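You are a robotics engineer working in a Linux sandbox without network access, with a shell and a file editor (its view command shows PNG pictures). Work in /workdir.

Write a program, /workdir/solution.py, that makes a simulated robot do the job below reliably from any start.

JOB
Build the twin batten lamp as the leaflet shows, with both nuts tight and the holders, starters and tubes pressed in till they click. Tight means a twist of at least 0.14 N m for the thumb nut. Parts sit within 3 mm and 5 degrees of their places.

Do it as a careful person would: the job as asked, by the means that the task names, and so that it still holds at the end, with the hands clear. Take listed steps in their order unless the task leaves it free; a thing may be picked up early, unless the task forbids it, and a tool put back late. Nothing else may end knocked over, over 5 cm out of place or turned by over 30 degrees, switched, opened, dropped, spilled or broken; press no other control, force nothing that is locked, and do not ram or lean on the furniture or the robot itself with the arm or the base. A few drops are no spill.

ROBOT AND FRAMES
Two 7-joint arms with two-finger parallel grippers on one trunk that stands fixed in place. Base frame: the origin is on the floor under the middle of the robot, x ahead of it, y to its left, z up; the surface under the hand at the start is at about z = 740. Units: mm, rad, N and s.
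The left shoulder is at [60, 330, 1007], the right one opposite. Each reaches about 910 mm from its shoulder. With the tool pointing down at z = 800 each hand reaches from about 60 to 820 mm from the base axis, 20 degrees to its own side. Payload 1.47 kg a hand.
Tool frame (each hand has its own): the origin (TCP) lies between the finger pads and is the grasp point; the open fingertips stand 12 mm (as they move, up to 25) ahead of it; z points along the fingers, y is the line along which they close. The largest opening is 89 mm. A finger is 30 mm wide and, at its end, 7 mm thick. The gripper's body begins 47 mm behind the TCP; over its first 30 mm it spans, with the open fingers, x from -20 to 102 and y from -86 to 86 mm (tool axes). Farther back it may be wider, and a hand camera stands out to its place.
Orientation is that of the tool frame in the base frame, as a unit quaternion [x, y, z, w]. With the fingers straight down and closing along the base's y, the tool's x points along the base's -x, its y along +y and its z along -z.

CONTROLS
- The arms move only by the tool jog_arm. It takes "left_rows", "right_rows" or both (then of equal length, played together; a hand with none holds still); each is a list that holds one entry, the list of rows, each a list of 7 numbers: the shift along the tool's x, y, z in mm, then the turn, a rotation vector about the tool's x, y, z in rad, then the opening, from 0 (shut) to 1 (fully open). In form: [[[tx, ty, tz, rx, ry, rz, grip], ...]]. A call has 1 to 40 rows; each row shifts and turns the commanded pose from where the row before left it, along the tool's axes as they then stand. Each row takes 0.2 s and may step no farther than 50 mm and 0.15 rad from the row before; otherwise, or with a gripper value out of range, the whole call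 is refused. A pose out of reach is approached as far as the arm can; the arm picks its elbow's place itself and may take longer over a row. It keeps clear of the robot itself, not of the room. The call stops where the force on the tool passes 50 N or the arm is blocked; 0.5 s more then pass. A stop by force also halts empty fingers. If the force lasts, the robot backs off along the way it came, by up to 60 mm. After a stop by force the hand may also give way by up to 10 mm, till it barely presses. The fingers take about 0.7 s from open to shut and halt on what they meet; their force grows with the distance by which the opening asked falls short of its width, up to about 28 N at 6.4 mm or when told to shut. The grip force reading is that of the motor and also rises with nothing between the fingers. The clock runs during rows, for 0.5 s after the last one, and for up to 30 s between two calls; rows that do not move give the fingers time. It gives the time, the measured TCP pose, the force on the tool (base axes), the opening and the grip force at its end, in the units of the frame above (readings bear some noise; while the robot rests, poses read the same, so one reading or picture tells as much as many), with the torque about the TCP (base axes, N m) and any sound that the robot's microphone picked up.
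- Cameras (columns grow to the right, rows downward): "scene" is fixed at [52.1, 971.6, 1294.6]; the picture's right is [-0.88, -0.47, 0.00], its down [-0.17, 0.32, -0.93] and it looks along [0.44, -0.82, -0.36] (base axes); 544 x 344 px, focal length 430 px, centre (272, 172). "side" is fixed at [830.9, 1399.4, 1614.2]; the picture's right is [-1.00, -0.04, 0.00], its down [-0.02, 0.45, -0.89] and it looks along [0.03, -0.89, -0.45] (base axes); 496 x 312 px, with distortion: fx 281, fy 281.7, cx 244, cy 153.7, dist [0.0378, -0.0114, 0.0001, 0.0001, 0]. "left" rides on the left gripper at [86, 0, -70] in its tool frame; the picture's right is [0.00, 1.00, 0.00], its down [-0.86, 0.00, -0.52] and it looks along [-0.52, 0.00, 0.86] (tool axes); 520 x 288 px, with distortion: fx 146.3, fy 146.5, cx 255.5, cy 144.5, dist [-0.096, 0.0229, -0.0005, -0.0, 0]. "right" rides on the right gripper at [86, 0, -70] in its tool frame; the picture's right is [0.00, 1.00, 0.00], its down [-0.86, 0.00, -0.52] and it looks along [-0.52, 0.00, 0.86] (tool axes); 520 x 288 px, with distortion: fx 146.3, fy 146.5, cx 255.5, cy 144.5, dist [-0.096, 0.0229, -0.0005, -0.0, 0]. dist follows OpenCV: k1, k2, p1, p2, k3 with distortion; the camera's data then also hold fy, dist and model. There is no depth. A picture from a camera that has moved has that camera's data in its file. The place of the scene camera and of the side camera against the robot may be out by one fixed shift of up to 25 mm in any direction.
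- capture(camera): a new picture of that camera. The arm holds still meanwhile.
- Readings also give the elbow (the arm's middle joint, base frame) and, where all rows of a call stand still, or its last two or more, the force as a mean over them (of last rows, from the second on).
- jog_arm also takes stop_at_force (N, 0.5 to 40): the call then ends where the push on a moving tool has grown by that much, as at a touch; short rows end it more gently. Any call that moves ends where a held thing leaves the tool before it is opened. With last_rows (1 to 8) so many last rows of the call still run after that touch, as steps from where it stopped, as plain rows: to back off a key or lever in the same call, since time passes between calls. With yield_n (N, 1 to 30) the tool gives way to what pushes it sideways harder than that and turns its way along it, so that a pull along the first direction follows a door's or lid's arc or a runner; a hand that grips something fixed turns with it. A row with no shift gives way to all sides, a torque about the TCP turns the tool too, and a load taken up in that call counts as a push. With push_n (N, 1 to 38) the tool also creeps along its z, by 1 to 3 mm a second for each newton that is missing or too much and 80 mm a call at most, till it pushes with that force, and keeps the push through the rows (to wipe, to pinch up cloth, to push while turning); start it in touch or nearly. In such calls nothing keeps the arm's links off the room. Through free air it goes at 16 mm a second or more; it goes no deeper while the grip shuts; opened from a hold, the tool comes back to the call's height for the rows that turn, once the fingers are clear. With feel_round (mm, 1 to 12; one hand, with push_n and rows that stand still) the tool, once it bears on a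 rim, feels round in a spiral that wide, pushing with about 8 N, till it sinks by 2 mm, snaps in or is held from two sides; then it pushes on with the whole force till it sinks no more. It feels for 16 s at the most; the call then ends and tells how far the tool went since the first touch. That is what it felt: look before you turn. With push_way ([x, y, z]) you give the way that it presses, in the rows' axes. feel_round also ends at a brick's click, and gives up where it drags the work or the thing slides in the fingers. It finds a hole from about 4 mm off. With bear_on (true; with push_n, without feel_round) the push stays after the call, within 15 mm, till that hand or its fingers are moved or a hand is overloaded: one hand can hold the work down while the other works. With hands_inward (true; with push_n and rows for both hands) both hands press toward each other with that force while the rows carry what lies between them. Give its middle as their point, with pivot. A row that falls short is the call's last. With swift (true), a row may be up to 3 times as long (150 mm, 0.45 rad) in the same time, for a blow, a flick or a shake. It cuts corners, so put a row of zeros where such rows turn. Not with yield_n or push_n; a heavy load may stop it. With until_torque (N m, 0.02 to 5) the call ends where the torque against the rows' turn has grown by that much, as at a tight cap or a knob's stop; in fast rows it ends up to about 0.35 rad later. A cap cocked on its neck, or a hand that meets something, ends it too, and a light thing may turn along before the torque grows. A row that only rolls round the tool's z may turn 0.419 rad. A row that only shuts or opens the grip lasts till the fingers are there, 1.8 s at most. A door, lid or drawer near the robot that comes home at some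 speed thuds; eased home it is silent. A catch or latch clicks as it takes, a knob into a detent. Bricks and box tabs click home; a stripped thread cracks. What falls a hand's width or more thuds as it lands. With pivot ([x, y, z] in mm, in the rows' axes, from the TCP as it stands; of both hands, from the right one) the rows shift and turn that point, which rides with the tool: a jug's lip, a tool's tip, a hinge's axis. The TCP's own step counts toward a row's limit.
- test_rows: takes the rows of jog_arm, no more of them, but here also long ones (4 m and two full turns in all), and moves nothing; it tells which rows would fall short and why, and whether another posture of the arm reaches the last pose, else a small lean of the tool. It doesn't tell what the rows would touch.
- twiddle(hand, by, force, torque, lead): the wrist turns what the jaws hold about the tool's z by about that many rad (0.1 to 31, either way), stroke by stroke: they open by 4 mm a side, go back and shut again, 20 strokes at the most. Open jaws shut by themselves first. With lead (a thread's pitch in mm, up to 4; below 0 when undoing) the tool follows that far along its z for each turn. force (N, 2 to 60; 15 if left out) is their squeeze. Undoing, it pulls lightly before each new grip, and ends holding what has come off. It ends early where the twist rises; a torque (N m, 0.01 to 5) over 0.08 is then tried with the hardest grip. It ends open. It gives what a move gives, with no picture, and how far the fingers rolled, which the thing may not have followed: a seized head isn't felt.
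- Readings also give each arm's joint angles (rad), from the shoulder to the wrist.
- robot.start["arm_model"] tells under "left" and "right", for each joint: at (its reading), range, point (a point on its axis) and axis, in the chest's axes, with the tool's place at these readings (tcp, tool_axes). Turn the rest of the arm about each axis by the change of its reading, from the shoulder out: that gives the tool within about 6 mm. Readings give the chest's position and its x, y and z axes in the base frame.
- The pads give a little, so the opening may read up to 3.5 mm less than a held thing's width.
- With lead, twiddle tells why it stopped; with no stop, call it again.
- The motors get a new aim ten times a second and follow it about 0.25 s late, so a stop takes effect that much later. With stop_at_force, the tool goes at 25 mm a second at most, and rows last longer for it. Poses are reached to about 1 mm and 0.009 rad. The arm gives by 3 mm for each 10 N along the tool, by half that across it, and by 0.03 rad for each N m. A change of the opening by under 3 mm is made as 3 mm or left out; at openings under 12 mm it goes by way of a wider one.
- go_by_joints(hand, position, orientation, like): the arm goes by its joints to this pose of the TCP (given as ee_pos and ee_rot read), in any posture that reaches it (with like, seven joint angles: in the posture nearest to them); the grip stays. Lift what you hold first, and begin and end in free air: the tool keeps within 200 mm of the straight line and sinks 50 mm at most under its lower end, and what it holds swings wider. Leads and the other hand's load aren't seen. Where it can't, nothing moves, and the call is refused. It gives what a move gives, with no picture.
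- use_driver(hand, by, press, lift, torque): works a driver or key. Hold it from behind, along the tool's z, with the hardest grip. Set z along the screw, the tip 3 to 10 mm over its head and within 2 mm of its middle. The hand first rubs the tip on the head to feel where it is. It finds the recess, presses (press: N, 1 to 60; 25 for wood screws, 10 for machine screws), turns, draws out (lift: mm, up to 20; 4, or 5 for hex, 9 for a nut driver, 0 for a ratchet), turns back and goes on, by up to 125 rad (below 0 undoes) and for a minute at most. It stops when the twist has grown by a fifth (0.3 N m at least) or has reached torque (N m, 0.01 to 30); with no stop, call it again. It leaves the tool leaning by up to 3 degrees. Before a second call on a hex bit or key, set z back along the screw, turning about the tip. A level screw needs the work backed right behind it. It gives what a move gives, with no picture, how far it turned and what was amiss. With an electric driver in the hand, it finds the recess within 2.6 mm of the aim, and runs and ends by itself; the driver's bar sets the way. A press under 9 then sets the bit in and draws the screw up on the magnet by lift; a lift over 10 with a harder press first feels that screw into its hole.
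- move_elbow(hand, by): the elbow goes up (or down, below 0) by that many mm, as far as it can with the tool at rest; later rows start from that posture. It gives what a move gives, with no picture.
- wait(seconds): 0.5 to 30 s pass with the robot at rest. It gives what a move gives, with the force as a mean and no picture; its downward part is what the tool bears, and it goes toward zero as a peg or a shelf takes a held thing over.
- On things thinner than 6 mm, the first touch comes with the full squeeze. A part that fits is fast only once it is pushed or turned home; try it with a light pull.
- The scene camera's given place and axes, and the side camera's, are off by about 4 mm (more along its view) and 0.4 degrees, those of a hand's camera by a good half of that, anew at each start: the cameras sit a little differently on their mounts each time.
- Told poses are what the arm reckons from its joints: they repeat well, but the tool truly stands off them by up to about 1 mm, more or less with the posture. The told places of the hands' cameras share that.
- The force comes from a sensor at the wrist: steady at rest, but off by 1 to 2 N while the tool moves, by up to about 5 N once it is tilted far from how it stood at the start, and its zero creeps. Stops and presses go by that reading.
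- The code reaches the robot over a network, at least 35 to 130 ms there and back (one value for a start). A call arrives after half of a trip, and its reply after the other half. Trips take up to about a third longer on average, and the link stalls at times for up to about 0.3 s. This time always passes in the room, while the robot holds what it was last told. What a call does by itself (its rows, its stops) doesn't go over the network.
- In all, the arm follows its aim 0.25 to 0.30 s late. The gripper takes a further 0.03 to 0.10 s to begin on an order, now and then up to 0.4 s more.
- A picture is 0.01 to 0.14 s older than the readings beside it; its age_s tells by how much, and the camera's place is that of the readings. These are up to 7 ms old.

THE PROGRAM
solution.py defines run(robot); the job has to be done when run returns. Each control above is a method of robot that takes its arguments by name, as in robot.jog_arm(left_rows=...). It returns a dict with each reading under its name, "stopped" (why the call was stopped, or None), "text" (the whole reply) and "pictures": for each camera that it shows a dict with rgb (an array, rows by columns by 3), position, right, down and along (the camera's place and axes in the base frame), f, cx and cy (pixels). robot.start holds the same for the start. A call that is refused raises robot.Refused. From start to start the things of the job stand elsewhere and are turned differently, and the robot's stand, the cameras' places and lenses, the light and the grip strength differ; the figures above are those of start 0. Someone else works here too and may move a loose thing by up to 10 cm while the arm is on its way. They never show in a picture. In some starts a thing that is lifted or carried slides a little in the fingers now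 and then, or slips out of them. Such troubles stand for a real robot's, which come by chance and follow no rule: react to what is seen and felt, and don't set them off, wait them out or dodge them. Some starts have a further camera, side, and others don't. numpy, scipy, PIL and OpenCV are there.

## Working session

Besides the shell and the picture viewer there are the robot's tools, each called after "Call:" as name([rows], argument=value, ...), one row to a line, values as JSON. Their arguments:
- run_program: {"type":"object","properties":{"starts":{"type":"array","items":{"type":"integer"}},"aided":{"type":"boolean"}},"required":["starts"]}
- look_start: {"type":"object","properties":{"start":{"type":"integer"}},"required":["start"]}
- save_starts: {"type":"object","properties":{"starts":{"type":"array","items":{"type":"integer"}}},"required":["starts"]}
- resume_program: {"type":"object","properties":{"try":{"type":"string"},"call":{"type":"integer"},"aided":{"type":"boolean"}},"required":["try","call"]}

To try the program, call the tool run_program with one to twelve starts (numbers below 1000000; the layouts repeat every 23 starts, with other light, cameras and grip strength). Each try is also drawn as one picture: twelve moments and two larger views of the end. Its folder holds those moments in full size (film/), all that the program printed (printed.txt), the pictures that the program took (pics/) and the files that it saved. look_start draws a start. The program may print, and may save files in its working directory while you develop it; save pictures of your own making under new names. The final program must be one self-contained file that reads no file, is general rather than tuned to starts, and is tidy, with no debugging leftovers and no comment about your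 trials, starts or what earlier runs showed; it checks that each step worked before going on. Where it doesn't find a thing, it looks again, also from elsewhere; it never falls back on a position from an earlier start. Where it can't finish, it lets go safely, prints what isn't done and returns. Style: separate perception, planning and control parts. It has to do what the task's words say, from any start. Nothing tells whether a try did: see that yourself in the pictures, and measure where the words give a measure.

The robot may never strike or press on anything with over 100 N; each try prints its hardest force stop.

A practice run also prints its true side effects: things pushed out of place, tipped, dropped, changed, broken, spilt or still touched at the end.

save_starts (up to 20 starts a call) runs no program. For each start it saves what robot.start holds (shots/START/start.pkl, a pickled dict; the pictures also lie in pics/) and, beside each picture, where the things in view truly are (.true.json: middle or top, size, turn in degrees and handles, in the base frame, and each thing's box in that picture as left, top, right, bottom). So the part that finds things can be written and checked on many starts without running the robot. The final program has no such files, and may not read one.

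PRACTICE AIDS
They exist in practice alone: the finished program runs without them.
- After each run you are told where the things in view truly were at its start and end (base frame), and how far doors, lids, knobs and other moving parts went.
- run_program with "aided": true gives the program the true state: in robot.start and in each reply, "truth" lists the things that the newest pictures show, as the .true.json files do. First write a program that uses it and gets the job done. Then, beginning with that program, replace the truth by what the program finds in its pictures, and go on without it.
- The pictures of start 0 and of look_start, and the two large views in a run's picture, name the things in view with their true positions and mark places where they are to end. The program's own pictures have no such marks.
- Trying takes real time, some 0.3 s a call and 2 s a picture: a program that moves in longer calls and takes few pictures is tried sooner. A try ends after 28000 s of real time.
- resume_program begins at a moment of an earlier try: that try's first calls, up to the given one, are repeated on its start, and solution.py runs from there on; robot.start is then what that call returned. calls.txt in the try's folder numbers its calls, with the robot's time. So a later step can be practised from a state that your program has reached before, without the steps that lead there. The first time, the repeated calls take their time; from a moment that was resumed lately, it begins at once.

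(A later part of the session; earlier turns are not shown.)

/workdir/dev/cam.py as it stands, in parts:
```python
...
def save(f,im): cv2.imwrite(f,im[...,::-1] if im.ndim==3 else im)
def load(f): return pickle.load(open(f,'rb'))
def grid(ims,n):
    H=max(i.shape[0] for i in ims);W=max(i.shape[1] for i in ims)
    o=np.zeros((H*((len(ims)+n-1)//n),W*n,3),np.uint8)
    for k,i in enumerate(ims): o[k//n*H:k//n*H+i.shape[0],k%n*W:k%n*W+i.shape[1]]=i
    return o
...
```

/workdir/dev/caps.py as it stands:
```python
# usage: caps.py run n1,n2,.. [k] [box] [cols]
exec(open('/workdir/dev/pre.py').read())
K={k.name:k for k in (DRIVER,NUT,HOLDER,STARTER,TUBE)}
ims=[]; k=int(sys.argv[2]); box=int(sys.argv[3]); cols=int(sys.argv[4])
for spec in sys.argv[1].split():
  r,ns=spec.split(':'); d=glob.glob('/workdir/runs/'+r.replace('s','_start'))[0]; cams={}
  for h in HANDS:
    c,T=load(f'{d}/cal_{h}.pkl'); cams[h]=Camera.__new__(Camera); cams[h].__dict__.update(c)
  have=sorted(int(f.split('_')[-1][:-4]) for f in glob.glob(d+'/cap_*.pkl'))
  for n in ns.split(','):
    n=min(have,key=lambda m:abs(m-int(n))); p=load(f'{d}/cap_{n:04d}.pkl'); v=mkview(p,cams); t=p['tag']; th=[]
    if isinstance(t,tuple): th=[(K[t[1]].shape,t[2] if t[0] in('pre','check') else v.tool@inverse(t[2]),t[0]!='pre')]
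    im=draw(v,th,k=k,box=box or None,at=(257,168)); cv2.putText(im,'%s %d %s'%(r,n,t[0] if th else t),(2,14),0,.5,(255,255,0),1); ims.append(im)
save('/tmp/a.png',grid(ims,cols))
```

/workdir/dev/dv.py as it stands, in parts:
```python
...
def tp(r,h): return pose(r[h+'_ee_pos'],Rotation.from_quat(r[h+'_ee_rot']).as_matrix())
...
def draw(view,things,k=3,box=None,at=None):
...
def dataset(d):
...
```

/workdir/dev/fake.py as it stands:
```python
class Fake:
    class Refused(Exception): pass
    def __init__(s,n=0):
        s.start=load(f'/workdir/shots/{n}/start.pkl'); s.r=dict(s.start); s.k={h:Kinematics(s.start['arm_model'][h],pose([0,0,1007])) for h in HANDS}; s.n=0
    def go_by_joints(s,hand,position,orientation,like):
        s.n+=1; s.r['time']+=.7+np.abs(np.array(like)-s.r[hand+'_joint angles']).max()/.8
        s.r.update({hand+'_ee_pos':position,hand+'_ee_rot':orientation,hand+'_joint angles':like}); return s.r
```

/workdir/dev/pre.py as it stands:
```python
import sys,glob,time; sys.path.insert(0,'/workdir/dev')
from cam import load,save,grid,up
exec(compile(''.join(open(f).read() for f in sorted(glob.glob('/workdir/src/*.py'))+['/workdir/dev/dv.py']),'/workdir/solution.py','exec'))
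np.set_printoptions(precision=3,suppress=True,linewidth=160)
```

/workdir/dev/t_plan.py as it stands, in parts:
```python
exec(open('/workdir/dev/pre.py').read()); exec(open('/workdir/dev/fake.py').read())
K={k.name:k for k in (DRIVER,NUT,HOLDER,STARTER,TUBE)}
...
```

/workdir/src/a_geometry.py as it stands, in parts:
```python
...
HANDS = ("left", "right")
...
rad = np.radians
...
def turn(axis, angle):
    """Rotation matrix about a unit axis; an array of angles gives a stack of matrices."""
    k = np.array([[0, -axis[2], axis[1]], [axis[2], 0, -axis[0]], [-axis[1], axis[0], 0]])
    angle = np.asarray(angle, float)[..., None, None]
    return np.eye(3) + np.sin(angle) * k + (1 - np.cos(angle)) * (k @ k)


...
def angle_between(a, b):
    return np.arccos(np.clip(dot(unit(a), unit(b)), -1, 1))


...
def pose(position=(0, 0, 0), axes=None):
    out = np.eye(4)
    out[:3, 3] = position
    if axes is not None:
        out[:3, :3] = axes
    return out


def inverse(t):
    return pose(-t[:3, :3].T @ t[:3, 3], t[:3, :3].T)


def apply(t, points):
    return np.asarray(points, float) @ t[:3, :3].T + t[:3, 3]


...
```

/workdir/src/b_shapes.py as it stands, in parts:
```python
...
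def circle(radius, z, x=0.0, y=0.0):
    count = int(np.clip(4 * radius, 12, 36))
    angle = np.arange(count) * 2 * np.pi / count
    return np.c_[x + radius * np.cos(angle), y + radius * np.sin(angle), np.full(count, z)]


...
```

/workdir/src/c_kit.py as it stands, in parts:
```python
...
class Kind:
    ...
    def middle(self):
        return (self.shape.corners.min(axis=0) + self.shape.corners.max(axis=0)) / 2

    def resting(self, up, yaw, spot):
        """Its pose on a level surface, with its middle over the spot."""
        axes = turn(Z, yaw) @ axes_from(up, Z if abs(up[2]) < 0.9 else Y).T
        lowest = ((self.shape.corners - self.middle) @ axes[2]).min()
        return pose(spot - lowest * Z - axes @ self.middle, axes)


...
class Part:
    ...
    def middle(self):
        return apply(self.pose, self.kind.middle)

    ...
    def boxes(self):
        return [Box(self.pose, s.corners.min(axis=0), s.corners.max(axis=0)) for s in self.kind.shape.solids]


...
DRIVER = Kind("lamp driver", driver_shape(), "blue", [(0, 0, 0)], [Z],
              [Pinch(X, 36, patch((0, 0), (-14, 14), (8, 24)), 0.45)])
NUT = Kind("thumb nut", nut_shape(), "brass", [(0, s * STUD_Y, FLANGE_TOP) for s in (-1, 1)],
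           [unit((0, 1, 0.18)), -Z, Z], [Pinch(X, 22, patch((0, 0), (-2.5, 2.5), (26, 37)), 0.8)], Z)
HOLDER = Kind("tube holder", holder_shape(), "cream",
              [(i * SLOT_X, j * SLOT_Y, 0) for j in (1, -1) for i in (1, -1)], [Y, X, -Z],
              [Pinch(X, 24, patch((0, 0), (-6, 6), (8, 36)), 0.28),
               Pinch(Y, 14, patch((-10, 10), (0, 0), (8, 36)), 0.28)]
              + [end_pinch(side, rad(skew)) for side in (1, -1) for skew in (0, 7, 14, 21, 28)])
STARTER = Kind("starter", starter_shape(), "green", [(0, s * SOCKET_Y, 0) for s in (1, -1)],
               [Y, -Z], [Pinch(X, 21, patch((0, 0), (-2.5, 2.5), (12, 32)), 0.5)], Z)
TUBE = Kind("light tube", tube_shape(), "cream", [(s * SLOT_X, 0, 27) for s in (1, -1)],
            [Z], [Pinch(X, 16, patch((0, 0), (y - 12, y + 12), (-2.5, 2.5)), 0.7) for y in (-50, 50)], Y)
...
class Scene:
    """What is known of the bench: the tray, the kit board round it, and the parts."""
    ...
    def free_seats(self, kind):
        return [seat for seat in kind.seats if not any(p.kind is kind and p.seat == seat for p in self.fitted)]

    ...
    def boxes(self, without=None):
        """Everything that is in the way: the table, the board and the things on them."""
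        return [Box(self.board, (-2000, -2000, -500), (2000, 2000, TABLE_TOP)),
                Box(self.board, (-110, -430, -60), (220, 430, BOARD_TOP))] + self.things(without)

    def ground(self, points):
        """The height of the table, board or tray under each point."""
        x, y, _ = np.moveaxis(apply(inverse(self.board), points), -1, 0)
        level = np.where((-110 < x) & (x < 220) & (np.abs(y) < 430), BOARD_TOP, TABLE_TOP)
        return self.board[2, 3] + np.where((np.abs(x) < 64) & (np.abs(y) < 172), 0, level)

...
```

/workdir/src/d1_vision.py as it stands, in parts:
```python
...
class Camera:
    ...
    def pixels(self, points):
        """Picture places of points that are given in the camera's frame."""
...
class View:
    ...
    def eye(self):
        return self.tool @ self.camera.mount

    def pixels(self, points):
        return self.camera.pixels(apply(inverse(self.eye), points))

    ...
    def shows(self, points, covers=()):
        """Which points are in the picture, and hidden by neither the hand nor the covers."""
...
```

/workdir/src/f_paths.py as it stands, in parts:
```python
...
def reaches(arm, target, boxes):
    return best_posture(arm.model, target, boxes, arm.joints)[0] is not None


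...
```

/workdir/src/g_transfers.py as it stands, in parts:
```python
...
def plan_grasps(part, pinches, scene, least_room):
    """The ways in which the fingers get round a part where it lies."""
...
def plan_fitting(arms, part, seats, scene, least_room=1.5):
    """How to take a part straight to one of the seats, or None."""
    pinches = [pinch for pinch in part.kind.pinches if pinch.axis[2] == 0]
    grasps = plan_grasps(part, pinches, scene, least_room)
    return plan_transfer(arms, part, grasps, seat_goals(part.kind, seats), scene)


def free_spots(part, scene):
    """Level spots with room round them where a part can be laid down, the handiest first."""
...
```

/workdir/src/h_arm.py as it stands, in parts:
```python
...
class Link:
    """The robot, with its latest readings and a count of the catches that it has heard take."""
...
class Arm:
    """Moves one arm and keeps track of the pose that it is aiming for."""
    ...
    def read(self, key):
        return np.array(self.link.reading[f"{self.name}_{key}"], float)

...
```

```bash
cd /workdir && awk '/^# /{p=!($2=="016_start2"||$2=="016_start11"||$2=="016_start12"); if(p)print; next} p' /tmp/s.txt | grep -E '^#|star|nut|SETBA|SOUND| H[+-]' | sed 's/ tw1[0-9]\.[0-9]//g; s/ F[0-3]\/[0-9] P-[0-9.]*//' | cut -c1-300
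```

```text
# 016_start1
115 nut l  p0.61 g0.87(0.2,0,0) ref0.2 (0.2 0.2|4.7) c0.82 tw0.2 c0.85
159 nut l  p0.76 g0.93(0.5,0,0) ref0.1 (-0.2 -0.4|4.8) c0.85 tw0.3 c0.85
368 star r relay p0.61 laid-0.0
385 star r  p0.50 g0.71(0.4,0,8) ref7.5 (-0.3 -0.5|1.8) F28/9 !412:SOUND heard: pop P-1.6 c0.58 F24/6 H+-0.0 c0.58
444 star r relay p0.80 laid0.5
462 star r relay p0.73 laid-0.3
481 star r  p0.52 g0.84(0.5,1,5) ref8.9 (0.0 0.0|1.5) F14/5 P+0.2 c0.53
# 016_start10
125 nut l  p0.78 g0.81(0.7,1,-0) ref0.2 (0.2 1.1|5.0) c0.85 tw0.3 c0.86
168 nut l  p0.85 g0.81(0.4,0,-1) ref0.6 (-0.4 0.1|4.7) c0.86 tw0.0 c0.85
300 hold l  p0.70 g0.81(0.4,0,-1) ref9.5 (0.7 0.3|7.0) F24/4 P+-0.4 c0.66 !332:SETBA the fingers can get at no tube holder
404 star r  p0.72 g0.60(0.6,1,2) ref9.5 (0.2 0.5|3.3) F34/5 P-2.6 c0.56 F21/6 H+0.6 c0.61
462 star r relay p0.52 laid0.4
479 star r  p0.57 g0.80(0.4,2,9) ref10.5 (0.1 0.3|1.1) F15/3 P+-0.2 c0.56
# 016_start14
114 nut l  p0.82 g0.82(0.4,1,-0) ref1.1 (-0.0 1.3|8.8) (-0.1 0.1|4.6) c0.80 tw0.4 c0.81
161 nut l  p0.80 g0.93(0.2,0,-0) ref0.7 (0.3 -0.4|4.7) c0.85 tw0.2 c0.81
365 star r  p0.58 g0.84(0.2,1,5) ref9.6 (0.2 0.4|1.7) F18/7 P+0.4 c0.67
402 star r relay p0.58 laid1.1
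420 star l  p0.60 g0.85(0.3,2,-2) ref8.4 (0.5 -0.2|1.6) F27/5 P+0.4 c0.61
# 016_start3
115 nut l  p0.81 g0.76(0.7,1,0) ref0.8 (0.0 0.7|4.5) c0.86 tw0.2 c0.84
158 nut l  p0.77 g0.91(1.4,1,-0) ref3.3 (0.5 -0.1|6.3) c0.82 tw0.4 c0.86
203 hold l  p0.77 !212:SETBA tool; the commanded pose is now the measured one
474 star r  p0.66 g0.72(0.5,1,9) ref9.0 (0.2 0.2|4.6) F10/4>(0.4 0.5|4.5) F33/5 P-3.2 c0.60 F22/5 H+0.4 c0.66
543 star r relay p0.59 laid0.4
561 star r  p0.48 g0.70(1.2,1,-15) !572:room -1.7154339186242193 laid0.4 !583:SETBA the starter sits badly in the fingers
607 star l  p0.61 g0.74(2.1,0,29) ref9.1 (0.4 -0.0|8.0) (-0.7 0.3|8.1) (0.3 -1.2|7.9) (0.1 1.1|8.0) (-0.6 -1.2|8.0) (0.9 -0.0|7.9) 7.8 8.0 8.0 7.9 7.8 7.9 8.0 7.9 2.2 F26/7 P+0.0 c0.69
# 016_start4
120 nut l  p0.69 g0.61(0.5,0,-0) ref3.5 (0.3 1.1|8.9) (0.3 -0.2|8.9) (-0.2 0.5|9.1) (-1.1 -0.2|8.9) (-0.7 -1.2|8.7) (1.0 0.6|9.0) 8.6 8.8 9.0 8.8 8.7 8.7 8.6 8.9 9.1 8.7 g0.56(0.7,0,0) ref-0.0 (0.2 0.5|8.8) (-0.0 0.2|9.0) (0.2 -0.9|8.7) (-0.9 -1.2|8.7) (-1.1 0.4|8.7) (1.4 -0.1|8.7) 8.9 8.8 8.9 8.9 8
299 nut l  p0.78 g0.68(0.1,1,0) ref1.7 (0.8 0.3|8.7) (0.3 -0.1|8.6) (-1.1 -0.5|4.4) c0.83 tw3.6 tw0.0 c0.89
350 nut l  p0.64 g0.92(0.8,0,0) ref1.4 (0.5 -0.0|4.3) c0.82 tw0.0 c0.85
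559 star r  p0.63 g0.81(0.3,0,6) ref9.1 (0.1 0.1|1.5) F28/5 P+0.2 c0.59
596 star r  p0.51 g0.85(0.2,0,11) !607:room -4.656373562386044 laid0.3 !617:SETBA the starter sits badly in the fingers !639:SETBA the fingers can get at no starter !654:SETBA the fingers can get at no starter
680 star r  p0.47 !685:block [-0.88 -0.53 -9.68] !686:SETBA the fingers do not get round the starter
713 star r relay p0.83 laid0.6
730 star r  p0.60 g0.78(0.7,2,-1) ref8.4 (0.1 0.1|1.8) F33/5 P-1.8 c0.58 F15/3 H+1.5 c0.67
# 016_start5
112 nut l  p0.81 g0.68(0.1,1,0) ref1.2 (0.1 -1.1|8.1) F11/3>(-0.2 -0.4|4.4) c0.78 tw0.8 tw0.0 c0.86
162 nut l  p0.81 g0.92(0.1,1,0) ref0.1 (-0.5 -0.3|4.6) c0.77 tw0.8 tw0.0 c0.85
359 hold l  p0.73 g0.74(0.2,1,-0) ref9.7 (-0.2 -0.6|6.8) F14/4 P+-0.1 c0.58 !396:SETBA the fingers can get at no starter
423 star r relay p0.62 laid1.5 !441:SETBA the starter is not where it was
478 star r  p0.68 g0.67(0.9,1,0) ref8.2 (-0.4 -0.2|7.9) (0.8 0.7|1.6) F14/4 P+0.2 c0.71
520 star r relay p0.67 laid-0.0
538 star l  p0.61 g0.84(0.1,1,-3) ref8.7 (-0.1 -0.6|8.0) (0.1 0.3|1.6) F18/4 P+0.6 c0.60
# 016_start6
113 nut l  p0.60 g0.72(0.4,1,-0) ref0.7 (0.3 -1.0|8.9) (0.2 -0.8|8.8) (0.2 1.0|7.9) F11/3>(0.1 0.0|4.2) c0.80 tw6.4 tw0.0 c0.81
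170 nut l  p0.74 g0.78(0.3,1,-0) ref0.3 (0.1 -0.3|4.8) c0.79 tw0.9 tw0.0 c0.86
287 hold r relay p0.05 !290:SETBA the tube holder is not where it was
409 star r  p0.53 g0.78(0.5,0,2) ref9.0 (0.5 0.3|1.5) F26/6 P+0.3 c0.65
446 star r  p0.75 g0.83(0.3,0,2) ref9.6 (0.5 -0.2|1.6) F25/5 P+-0.1 c0.68
# 016_start8
113 nut l  p0.77 g0.68(0.3,1,-0) ref1.5 (0.6 0.8|4.5) c0.82 tw0.5 c0.84
157 nut l  p0.66 g0.60(0.5,0,-0) ref0.4 (0.8 0.0|8.8) (-0.2 -0.4|8.8) (-0.5 0.8|9.0) (0.6 1.1|9.0) (0.9 -1.0|8.7) (-1.2 -0.3|8.8) 8.7 9.0 9.1 8.8 9.0 7.6 F11/4>(-0.4 -0.4|4.2) c0.81 tw0.2 c0.88
420 star r  p0.64 g0.88(0.8,1,2) ref7.5 (0.1 0.1|1.6) F23/5 P+0.4 c0.64
455 star r  p0.56 g0.82(0.1,0,3) ref7.9 (0.2 0.1|1.6) F14/4 P+0.3 c0.71
# 016_start9
116 nut l  p0.78 g0.90(0.1,0,-0) ref0.8 (0.1 0.9|4.8) c0.86 tw0.2 c0.87
160 nut l  p0.87 g0.92(0.5,0,-0) ref1.2 (-0.1 0.0|4.8) c0.87 tw0.6 tw0.0 c0.88
375 star r  p0.50 g0.77(0.8,0,-3) ref7.9 (-0.2 0.4|6.3) F10/3>(-0.1 0.6|1.6) F28/5 P+0.5 c0.59
424 star r  p0.70 g0.85(0.9,0,2) ref9.5 (0.8 0.5|1.7) F20/6 P+-0.0 c0.69
```

```bash
cd /workdir && for s in 12 4 8; do grep gauge runs/016_start$s/log.txt | head -4; done; python3 dev/caps.py "016s12:129,197,292 016s4:130,200,309 016s8:123,168" 6 150 4
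```

```text
99 t135 gauge 0.85 [ 0.01 -0.8   0.78 -0.46 -0.13 -0.46] ([545.0, -38.0, 826.0], 90.0, 0)
128 t175 gauge 0.47 [ 0.34 -5.07  0.26 -0.13 -0.02 -0.03] ([586.0, 73.0, 844.0], 57.0, 11)
184 t277 gauge 0.46 [ 0.05 -1.09  0.09 -0.17 -0.01 -0.08] ([588.0, 82.0, 848.0], 56.0, 14)
292 t454 gauge 0.74 [-0.18  0.81  0.08  0.92  0.14 -0.03] ([584.0, 83.0, 845.0], 72.0, 3)
99 t148 gauge 0.83 [ 0.03 -0.05  0.09 -0.22  0.04  0.04] ([595.0, -40.0, 826.0], -90.0, 0)
129 t193 gauge 0.61 [-0.06 -0.5   0.08  0.33  0.07 -0.01] ([636.0, 83.0, 845.0], 114.0, 6)
185 t273 gauge 0.56 [ 0.01 -0.65  0.03  0.16  0.02  0.03] ([636.0, 85.0, 848.0], 114.0, 5)
308 t461 gauge 0.68 [ 0.02 -0.11  0.12  0.66 -0.09  0.01] ([638.0, 85.0, 846.0], 107.0, 3)
95 t134 gauge 0.88 [ 0.39 -0.68 -0.44 -0.32  0.27 -0.01] ([545.0, 109.0, 825.0], 90.0, 1)
122 t170 gauge 0.68 [-0.24 -0.08  0.12  0.72 -0.12 -0.16] ([587.0, 232.0, 847.0], 61.0, 3)
166 t374 gauge 0.6 [-0.24  0.44  0.05 -0.32 -0.   -0.21] ([566.0, -15.0, 847.0], -157.0, 7)
250 t628 gauge 0.87 [ 0.07  0.81  0.13 -0.83 -0.03  0.04] ([505.0, -23.0, 844.0], -90.0, 1)
```

View /tmp/a.png

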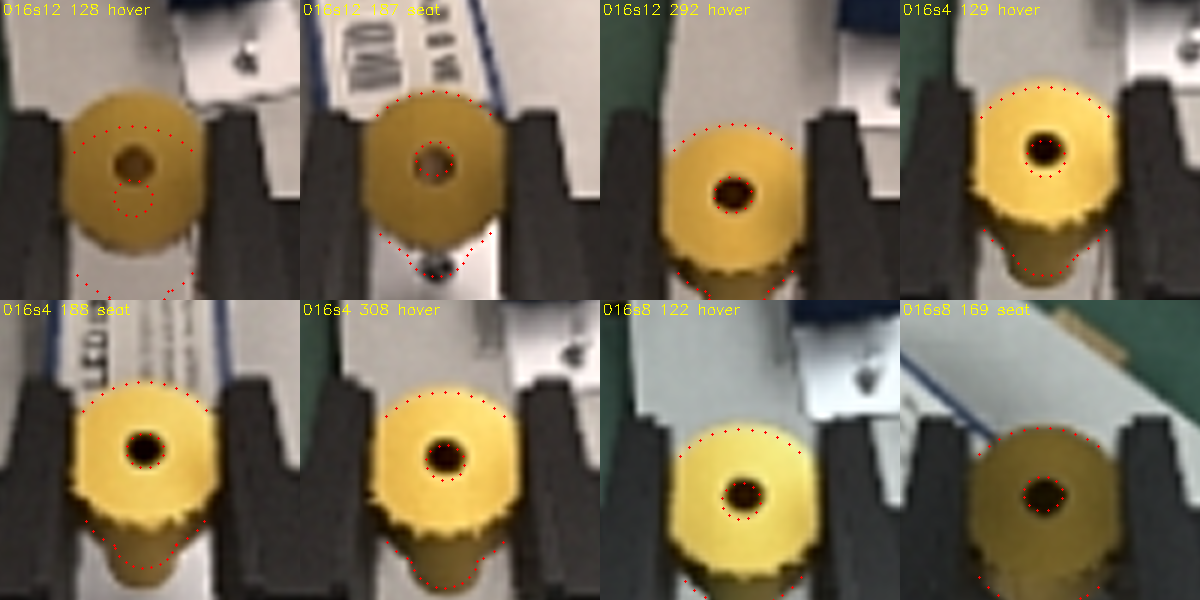

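```bash
cd /workdir && cat dev/t_g.py; cat dev/cam.py | head -40; python3 - <<'E'
import pickle
p=pickle.load(open('runs/016_start12/cap_0128.pkl','rb')); print([t for t in p['truth'] if t['name'] in('thumb nut',)])
E
for s in 1 3 4 5 10 11 12; do grep -E "== starter|gauge" runs/016_start$s/log.txt | grep -A1 starter | grep gauge | cut -c1-120 | sed "s/^/$s: /"; done | head -40
```

```text
exec(open('/workdir/dev/pre.py').read()); import re
num=lambda s:[float(x) for x in re.findall(r'-?\d+\.?\d*',s)]
K={k.name:k for k in (DRIVER,NUT,HOLDER,STARTER,TUBE)}; np.set_printoptions(precision=1); R={}; ims=[]
for d in sorted(glob.glob('/workdir/runs/'+sys.argv[1]+'_*')):
  cams={}
  for h in HANDS:
    c,T=load(f'{d}/cal_{h}.pkl'); cams[h]=Camera.__new__(Camera); cams[h].__dict__.update(c)
  for l in open(d+'/log.txt'):
    w=l.split()
    if len(w)<4: continue
    r=l.split(None,3)[3]
    if w[2]=='gauge': g=int(w[0]); s=None; ref=None
    if w[2]=='tray' and s is None: s=int(w[0])
    if w[2]=='touch' and ref is None: ref=num(r)[5]
    if w[2]=='pressed' and w[3]!='home':
        pg,ps=load(f'{d}/cap_{g:04d}.pkl'),load(f'{d}/cap_{s:04d}.pkl'); k=K[pg['tag'][1]]
        if not any(a in k.name for a in sys.argv[2].split(',')): continue
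        vg,vs=mkview(pg,cams),mkview(ps,cams); e=np.array(num(r)); used=(vs.tool@inverse(ps['tag'][2]))[:3,3]
        f=unit(vs.tool[:3,2]*[1,1,0]); B=np.array([f,np.cross(Z,f)]) if k not in (TUBE,DRIVER) else np.eye(3)[:2]; ztrue=used[2]-(ref+k.shape.corners[:,2].min()) if k not in (TUBE,DRIVER) else used[2]-e[2]
        if sys.argv[1]>'014' and k not in (TUBE,DRIVER): ray=used-vs.eye[:3,3]; used=used+ray*(ztrue-used[2])/ray[2]
        h,sc=gauge(k,vg,pg['tag'][2]); o=[]
        for hh in (pg['tag'][2],h):
            p=(vs.tool@inverse(hh))[:3,3]; ray=p-vs.eye[:3,3]; dz=ztrue-p[2]
            if hh is h: p=p+ray*dz/ray[2]
            o+=[*(B@(e+p-used)),dz]
        R.setdefault(k.name,[]).append(o)
        if len(sys.argv)>3: print(d[-3:],g,k.name[-5:],'%.2f'%sc,'view %d'%np.degrees(angle_between(ray,-Z)),np.array(o),untwist(pg['tag'][2]@inverse(h))[3:]*57)
        ims.append(draw(vg,[(k.shape,vg.tool@inverse(h),1)],k=6,box=150,at=(257,174)))
for k,v in R.items(): print(k,len(v),np.median(v,0),np.std(v,0))
save('/tmp/a.png',grid(ims[:18],6))
import numpy as np, cv2, pickle
def K(p): return np.array([[p['f'],0,p['cx']],[0,p.get('fy',p['f']),p['cy']],[0,0,1.]])
def D(p): return np.array(p.get('dist',np.zeros(5)),float)
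def RC(p): return np.array([p['right'],p['down'],p['along']],float)
def rays(p,uv):
    n=cv2.undistortPointsIter(np.array(uv,float).reshape(-1,1,2),K(p),D(p),None,None,(3,100,1e-9)).reshape(-1,2)
    return np.c_[n,np.ones(len(n))]@RC(p)
def onz(p,uv,z):
    r=rays(p,uv); return p['position']+r*((z-p['position'][2])/r[:,2:3])
def proj(p,P):
    c=(np.asarray(P,float).reshape(-1,3)-p['position'])@RC(p).T
    x=c[:,0]/c[:,2];y=c[:,1]/c[:,2];k1,k2,p1,p2,k3=D(p);r2=x*x+y*y;f=1+k1*r2+k2*r2*r2+k3*r2**3
    return np.c_[(x*f+2*p1*x*y+p2*(r2+2*x*x))*p['f']+p['cx'],(y*f+p1*(r2+2*y*y)+2*p2*x*y)*p.get('fy',p['f'])+p['cy']]
def plane(p,o,eu,ev,w,h,res,off=0):
    u,v=np.meshgrid(np.arange(int(w/res))*res,np.arange(int(h/res))*res)
    P=np.asarray(o,float)+u[...,None]*np.asarray(eu,float)+v[...,None]*np.asarray(ev,float)
    m=(proj(p,P).reshape(*u.shape,2)+off).astype(np.float32)
    return cv2.remap(p['rgb'],m[...,0],m[...,1],cv2.INTER_CUBIC)
def tri(ps,uvs):
    A=np.zeros((3,3));b=np.zeros(3)
    for p,uv in zip(ps,uvs):
        r=rays(p,uv)[0];r/=np.linalg.norm(r);M=np.eye(3)-np.outer(r,r);A+=M;b+=M@p['position']
    return np.linalg.solve(A,b)
def save(f,im): cv2.imwrite(f,im[...,::-1] if im.ndim==3 else im)
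def load(f): return pickle.load(open(f,'rb'))
def grid(ims,n):
    H=max(i.shape[0] for i in ims);W=max(i.shape[1] for i in ims)
    o=np.zeros((H*((len(ims)+n-1)//n),W*n,3),np.uint8)
    for k,i in enumerate(ims): o[k//n*H:k//n*H+i.shape[0],k%n*W:k%n*W+i.shape[1]]=i
    return o
def up(im,k): return cv2.resize(im,None,fx=k,fy=k,interpolation=cv2.INTER_CUBIC)
def crop(p,c,r=45,k=5):
    u,v=proj(p,c)[0]; u=int(round(u));v=int(round(v))
    im=cv2.copyMakeBorder(p['rgb'],200,200,200,200,0)[v+200-r:v+200+r,u+200-r:u+200+r]
    im=up(im,k); cv2.putText(im,f'{u-r},{v-r}',(2,12),0,.45,(255,255,0),1); return im
def ortho(p,c,w,h,res,ang=0,tick=10):
    a=np.radians(ang); eu=np.array([np.cos(a),np.sin(a),0]); ev=np.array([np.sin(a),-np.cos(a),0])
    im=plane(p,np.array(c,float)-eu*w/2-ev*h/2,eu,ev,w,h,res); g=im.copy()
    for t in np.arange(-(w//2//tick)*tick,w/2,tick):
        x=int(round((t+w/2)/res)); cv2.line(g,(x,0),(x,9999),(255,0,0),1); cv2.putText(im,'%d'%t,(x,10),0,.33,(255,255,0),1); cv2.putText(g,'%d'%t,(x,10),0,.33,(255,255,0),1)
[{'name': 'thumb nut', 'centre': [688.0, 300.0, 763.0], 'size': [22.0, 22.0, 38.0], 'yaw': 19.0, 'tilt': 81, 'foot_top_z': [746.0, 780.0]}, {'name': 'thumb nut', 'centre': [586.0, 73.0, 844.0], 'size': [22.0, 22.0, 38.0], 'yaw': 57.0, 'tilt': 11, 'foot_top_z': [822.0, 865.0]}]
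1: 396 t853 gauge 0.71 [-0.03 -0.36  0.2  -0.07 -0.17  7.93] ([634.0, 110.0, 842.0], -85.0, 1)
1: 495 t1016 gauge 0.84 [ 0.48 -0.19  0.24  0.7  -0.13  4.67] ([636.0, -99.0, 841.0], -84.0, 1)
3: 483 t1016 gauge 0.72 [-0.32  0.32  0.29  1.08 -0.28  8.81] ([683.0, 161.0, 840.0], -83.0, 1)
3: 572 t1151 gauge 0.7 [ -0.9   -0.81   0.05   1.18  -0.39 -15.08] ([683.0, -50.0, 840.0], -104.0, 4)
3: 618 t1221 gauge 0.74 [-0.51  2.05  0.09 -0.18 -0.   29.  ] ([685.0, -44.0, 840.0], 119.0, 5)
4: 568 t1170 gauge 0.81 [-0.24  0.15  0.21  0.31 -0.24  5.99] ([634.0, 58.0, 840.0], -86.0, 2)
4: 607 t1228 gauge 0.85 [-0.24 -0.04  0.15  0.36 -0.14 11.17] ([555.0, -132.0, 840.0], 100.0, 1)
4: 741 t1507 gauge 0.78 [ 0.16  0.71  0.26  1.9  -0.54 -1.46] ([635.0, -150.0, 841.0], -92.0, 3)
5: 491 t1098 gauge 0.67 [ 0.82  0.35  0.08  0.54 -0.69  0.14] ([676.0, 0.0, 841.0], -90.0, 2)
5: 548 t1195 gauge 0.84 [-0.03  0.09  0.19  0.84 -0.2  -3.22] ([684.0, 210.0, 840.0], -94.0, 2)
10: 413 t891 gauge 0.6 [ 0.12 -0.54  0.05  0.49 -0.15  1.98] ([633.0, 57.0, 840.0], -88.0, 1)
10: 489 t1002 gauge 0.8 [ 0.28  0.25  0.07 -1.83 -0.48  9.33] ([636.0, -148.0, 839.0], -83.0, 3)
11: 423 t933 gauge 0.77 [-0.14 -1.09  0.12 -0.89 -0.01  2.22] ([586.0, 60.0, 840.0], -86.0, 1)
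11: 491 t1031 gauge 0.86 [-0.37 -0.72 -0.02 -0.33 -0.06 -0.97] ([587.0, -134.0, 841.0], 90.0, 0)
11: 558 t1140 gauge 0.74 [-0.15 -0.92 -0.22  0.82 -0.11 13.78] ([584.0, -137.0, 839.0], 104.0, 4)
11: 607 t1217 gauge 0.76 [ 0.16 -0.19 -0.04 -1.22 -0.38 17.38] ([590.0, -153.0, 840.0], -71.0, 3)
11: 668 t1322 gauge 0.86 [-0.11  0.88  0.02 -0.39  0.04  2.11] ([585.0, -141.0, 841.0], 94.0, 1)
11: 712 t1386 gauge 0.81 [ 0.18 -1.98 -0.04 -2.43 -0.52 -1.91] ([584.0, -138.0, 841.0], 89.0, 3)
11: 770 t1489 gauge 0.86 [ -0.24   0.38   0.21   1.66   0.19 -13.35] ([586.0, -140.0, 840.0], 77.0, 2)
11: 819 t1563 gauge 0.83 [ -0.17   0.12   0.16   2.18  -0.16 -22.36] ([586.0, -142.0, 840.0], 66.0, 3)
11: 925 t1744 gauge 0.68 [-0.17 -1.3  -0.1   1.66  0.21 -3.85] ([585.0, -139.0, 839.0], 86.0, 4)
11: 1006 t1885 gauge 0.88 [-0.29  0.5   0.27  0.49  0.04 -3.42] ([584.0, -139.0, 841.0], 86.0, 1)
11: 1055 t1962 gauge 0.86 [ -0.22   0.36   0.24   0.6    0.31 -14.55] ([585.0, -139.0, 842.0], 76.0, 1)
12: 607 t1194 gauge 0.88 [-1.1   0.72 -0.03 -0.12  0.03 14.52] ([588.0, -152.0, 839.0], -74.0, 0)
12: 655 t1267 gauge 0.76 [  0.37  -2.18   0.01   0.39   0.03 -11.25] ([586.0, 56.0, 840.0], -101.0, 5)
12: 826 t1509 gauge 0.85 [ 0.4   0.1   0.16  1.5   0.23 -9.76] ([584.0, -140.0, 840.0], 80.0, 2)
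12: 881 t1594 gauge 0.81 [ 0.25 -0.01  0.24  1.08  0.2   2.59] ([584.0, 61.0, 840.0], -88.0, 2)
```

```bash
cd /workdir && cat > dev/t_tilt.py <<'E'
exec(open('/workdir/dev/pre.py').read())
K={k.name:k for k in (DRIVER,NUT,HOLDER,STARTER,TUBE)}; out={}
for d in sorted(glob.glob('/workdir/runs/'+sys.argv[1]+'_*')):
    last=None
    for f in sorted(glob.glob(d+'/cap_*.pkl')):
        p=load(f); t=p['tag']
        if not isinstance(t,tuple) or t[0] not in('pre','hover'): continue
        k=K[t[1]]; T=t[2] if t[0]=='pre' else tp(p['read'],p['hand'])@inverse(t[2])
        tr=[x for x in p['truth'] if x['name']==k.name]
        if not tr: continue
        x=min(tr,key=lambda x:np.linalg.norm(np.array(x['centre'])-apply(T,k.middle)))
        if t[0]=='pre': last='%d/%d'%(round(np.degrees(angle_between(T[:3,2],Z))),x['tilt'])
        elif last: out.setdefault(k.name,[]).append(last+'>%d'%x['tilt']); last=None
for k,v in out.items(): print(k,' '.join(v))
E
OMP_NUM_THREADS=1 python3 dev/t_tilt.py 016
```

```text
lamp driver 1/0>1 0/0>0 0/0>1 1/0>0 10/10>0 14/13>1 1/0>1 24/23>0 1/0>1 0/0>0 1/0>1 1/0>1
thumb nut 78/76>2 82/81>2 79/81>2 80/81>1 79/81>1 83/81>3 77/81>11 78/81>3 82/81>1 79/81>2 80/81>0 80/81>1 82/81>3 81/81>2 77/81>2 75/81>6 77/81>3 79/81>2 78/81>3 80/81>1 85/81>5 79/81>2 78/81>3 87/81>7 81/81>1 82/81>2
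tube holder 77/78>1 91/90>1 90/90>1 89/90>1 91/90>1 92/90>1 89/90>1 91/90>1 90/90>0 91/90>1 90/90>0 90/90>1 90/90>0 91/90>2 90/90>0 90/90>1 90/90>0 90/90>0 89/90>2 107/104>3 90/90>1 90/90>0 89/90>1 90/90>0 90/90>1 90/90>1 91/90>1 91/90>1 93/90>3 91/90>1 89/90>1 92/90>5 90/90>0 92/90>2 90/90>0 91/90>1 90/90>0 89/90>1 91/90>1 91/90>2 91/90>1 90/90>1 90/90>1 88/90>2 90/90>1 90/90>0 91/90>1 88/90>1 89/90>1 91/90>1 91/90>1 91/90>1 90/90>1 90/90>0
starter 90/90>1 89/90>1 88/90>1 87/90>3 89/90>1 90/90>0 86/90>4 87/90>3 89/90>1 92/90>3 88/90>2 87/90>3 85/90>4 89/90>1 89/90>1 87/90>0 87/90>5 88/90>2 88/90>2 89/90>1 88/90>2 89/90>1 86/90>4 85/90>5 89/90>2 89/90>1 87/90>3 88/90>2 88/90>2 89/90>1 89/90>1 89/90>2 89/90>1 89/90>1 88/90>2
light tube 4/0>3 2/0>14 8/0>37 5/0>20 2/0>17 4/0>11 3/0>4 5/0>20 11/0>5 7/0>23 4/0>26 13/0>17 7/0>7 14/0>14 3/0>12 3/0>3 2/0>14 2/0>16 7/0>7 0/0>15
```

```bash
cd /workdir && cat > dev/st.py <<'E'
exec(open('/workdir/dev/pre.py').read()); exec(open('/workdir/dev/fake.py').read())
K={k.name:k for k in (DRIVER,NUT,HOLDER,STARTER,TUBE)}
def state(spec):
    r,n=spec.split(':'); d='/workdir/runs/'+r.replace('s','_start'); s=load(f'{d}/set_{n}.pkl')
    link=Link(Fake(0)); arms=[Arm(link,h) for h in HANDS]; link.reading=s['read']
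    sc=Scene(s['tray'],s['board'],[Part(K[k],T) for k,T,_ in s['loose']],[Part(K[k],T,se) for k,T,se in s['fitted']],s['failed'])
    return arms,sc,s
E
cat > /tmp/t.py <<'E'
exec(open('/workdir/dev/st.py').read())
for spec,k in (('016s2:335',HOLDER),('016s10:332',HOLDER),('016s4:639',STARTER),('016s4:654',STARTER),('016s5:396',STARTER)):
    arms,sc,s=state(spec); print(spec,'failed',len(sc.failed),'seats',sc.free_seats(k))
    for p in sc.loose:
        if p.kind is k:
            G=plan_grasps(p,k.pinches,sc,.4); c=apply(p.pose,k.shape.corners)
            print('  ',p.middle.round(),apply(inverse(sc.tray),p.middle).round(),'up',p.pose[2,:3].round(2),'axis',p.pose[:3,2].round(2),'gap %.1f'%(c[:,2]-sc.ground(c)).min(),'grasps',len(G),'reach',[sum(reaches(a,p.pose@g.hold,sc.boxes(p)) for g in G[::4]) for a in arms],'spots',len(free_spots(p,sc)))
E
OMP_NUM_THREADS=1 python3 /tmp/t.py; sed -n '403,414p' runs/016_start1/spy.txt | cut -c1-200
```

```text
016s2:335 failed 0 seats [(46.0, 153.0, 0)]
   [ 770. -116.  771.] [ 125. -126.    3.] up [-0.26 -0.07 -0.96] axis [ 0.07  0.26 -0.96] gap -8.9 grasps 0 reach [0, 0] spots 40
016s10:332 failed 0 seats [(46.0, 153.0, 0)]
   [717.  -2. 761.] [122.  38.  -7.] up [-0.03  0.05 -1.  ] axis [-0.05  0.03 -1.  ] gap -16.9 grasps 0 reach [0, 0] spots 38
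016s4:639 failed 2 seats [(0, -112.0, 0)]
   [ 608. -244.  765.] [  13. -205.   -3.] up [ 0.26 -0.97  0.01] axis [-0.25 -0.97  0.01] gap 0.1 grasps 244 reach [6, 61] spots 42
016s4:654 failed 2 seats [(0, -112.0, 0)]
   [ 608. -244.  765.] [  13. -205.   -3.] up [ 0.26 -0.97  0.01] axis [-0.25 -0.97  0.01] gap 0.1 grasps 244 reach [6, 61] spots 42
016s5:396 failed 0 seats [(0, 112.0, 0), (0, -112.0, 0)]
   [ 749. -136.  765.] [ 105. -245.   -3.] up [-0.    1.    0.02] axis [ 0.3  -0.95  0.02] gap 0.0 grasps 258 reach [0, 32] spots 41
   [ 708. -252.  765.] [  64. -362.   -3.] up [0.3  0.95 0.02] axis [ 0.97 -0.23  0.02] gap 0.1 grasps 282 reach [0, 50] spots 40
403 jog_ r 864.2 rt1270 [589.6, 102.6, 814.0] F [-2.1, 2.7, -1.3] w 20.8  
404 jog_ r 867.2 rt1276 [590.2, 102.4, 804.1] F [-2.0, 2.2, -0.3] w 20.8 {'stop_at_force': 4.0} ["stopped in row 12 (right hand): the force on the tool changed by as much as was asked; the commanded p
405 jog_ r 868.5 rt1279 [590.5, 102.5, 804.0] F [-3.6, 1.4, 3.7] w 20.8  
406 jog_ r 869.6 rt1282 [590.5, 102.5, 803.9] F [-4.3, 0.6, 8.9] w 20.8  
407 jog_ r 870.9 rt1286 [590.6, 102.7, 803.9] F [-3.3, 2.2, 11.2] w 20.8  
408 jog_ r 872.1 rt1289 [590.7, 102.7, 803.8] F [-4.2, 2.2, 14.6] w 20.8  
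409 jog_ r 873.3 rt1293 [591.1, 102.9, 803.4] F [-5.9, -0.3, 18.8] w 20.8  
410 jog_ r 874.5 rt1296 [591.1, 102.9, 803.3] F [-5.6, -0.7, 22.1] w 20.8  
411 jog_ r 875.7 rt1299 [590.8, 103.1, 802.9] F [-5.2, -5.5, 26.3] w 20.8  ['heard: snap']
412 jog_ r 877.5 rt1304 [590.6, 102.8, 803.8] F [-0.8, 3.5, 1.7] w 21.2  ['heard: pop']
413 jog_ r 878.5 rt1306 [590.8, 102.3, 802.6] F [-1.8, 2.4, -1.2] w 30.0  
414 jog_ r 879.9 rt1307 [589.8, 102.4, 857.8] F [-1.8, 2.4, -1.2] w 30.0  
```

```bash
cd /workdir && cat > /tmp/t.py <<'E'
exec(open('/workdir/dev/st.py').read())
spec=sys.argv[1]; k=STARTER
arms,sc,s=state(spec); p=[p for p in sc.loose if p.kind is k][0]; sc.loose=[q for q in sc.loose if q.kind is not k]; sc.fitted=[q for q in sc.fitted if q.kind is not k]
spot=free_spots(p,sc)[0]; print(spec,sc.tray[:3,3].round(),spot.round())
for seat in k.seats:
    o=[]; t0=time.time()
    for spin in range(0,180,15):
        T=[plan_fitting(arms,Part(k,k.resting(turn(Z,rad(spin))@Y,rad(y),spot)),[seat],sc) for y in range(0,360,45)]; T=[t for t in T if t]
        if T:
            t=min(T,key=lambda t:t.cost); b=t.goal@t.grasp.hold; o.append('%d:%d %.1f%s h%d t%d'%(spin,len(T),t.cost,t.arm.name[0],np.degrees(np.arctan2(b[1,2],b[0,2])),np.degrees(angle_between(b[:3,2],-Z))))
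        else: o.append('%d:-'%spin)
    print(seat,' | '.join(o),'%.0fs'%(time.time()-t0))
E
export OMP_NUM_THREADS=1; python3 /tmp/t.py 016s4:639 & python3 /tmp/t.py 016s5:396 > /tmp/o2; wait; cat /tmp/o2
```

```text
016s4:639 [595. -40. 768.] [405. -40. 740.]
(0, 112.0, 0) 0:7 1.9r h90 t48 | 15:5 2.3r h105 t48 | 30:5 1.8l h-59 t48 | 45:8 1.6l h-44 t54 | 60:5 1.9l h-29 t48 | 75:- | 90:- | 105:7 1.9r h15 t54 | 120:- | 135:7 3.1l h-134 t48 | 150:5 2.0l h-119 t48 | 165:5 2.2r h75 t48 31s
(0, -112.0, 0) 0:7 2.0l h-90 t48 | 15:- | 30:5 2.0r h120 t48 | 45:7 2.8r h135 t47 | 60:- | 75:7 1.9r h-14 t54 | 90:- | 105:- | 120:5 1.9r h30 t48 | 135:8 1.6r h45 t54 | 150:5 1.8r h60 t47 | 165:- 31s
016s5:396 [645. 110. 768.] [455. 110. 740.]
(0, 112.0, 0) 0:7 2.2l h90 t48 | 15:5 5.0l h105 t48 | 30:5 1.8l h-59 t48 | 45:8 1.8l h-44 t54 | 60:5 1.9l h-29 t48 | 75:- | 90:- | 105:7 1.9l h15 t54 | 120:- | 135:- | 150:5 3.1l h-119 t48 | 165:5 2.2l h75 t48 31s
(0, -112.0, 0) 0:7 1.9l h-90 t48 | 15:- | 30:4 3.6r h120 t48 | 45:- | 60:- | 75:7 1.9l h-14 t54 | 90:- | 105:- | 120:5 1.9r h30 t48 | 135:8 1.6r h45 t54 | 150:5 1.9r h60 t47 | 165:- 31s
```

```bash
cd /workdir && cat > /tmp/t.py <<'E'
exec(open('/workdir/dev/pre.py').read()); ims=[]
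for d in sorted(glob.glob('/workdir/runs/016_*')):
    V,_=dataset(d); n=0
    for v in V:
        for t in v.truth:
            if t['name']=='starter' and t['tilt']>80:
                c=np.array(t['centre']); r=v.eye[:3,3]-c; D=np.linalg.norm(r); ax=turn(Z,rad(t['yaw']))@X
                if D<200 and r[2]/D<.87 and v.shows(c+circle(22,0)).all() and n<3:
                    ims.append(draw(v,[],k=5,box=100,at=v.pixels(c[None])[0])); n+=1
save('/tmp/a.png',grid(ims[:24],6)); print(len(ims))
E
OMP_NUM_THREADS=1 python3 /tmp/t.py
```

```text
36
```

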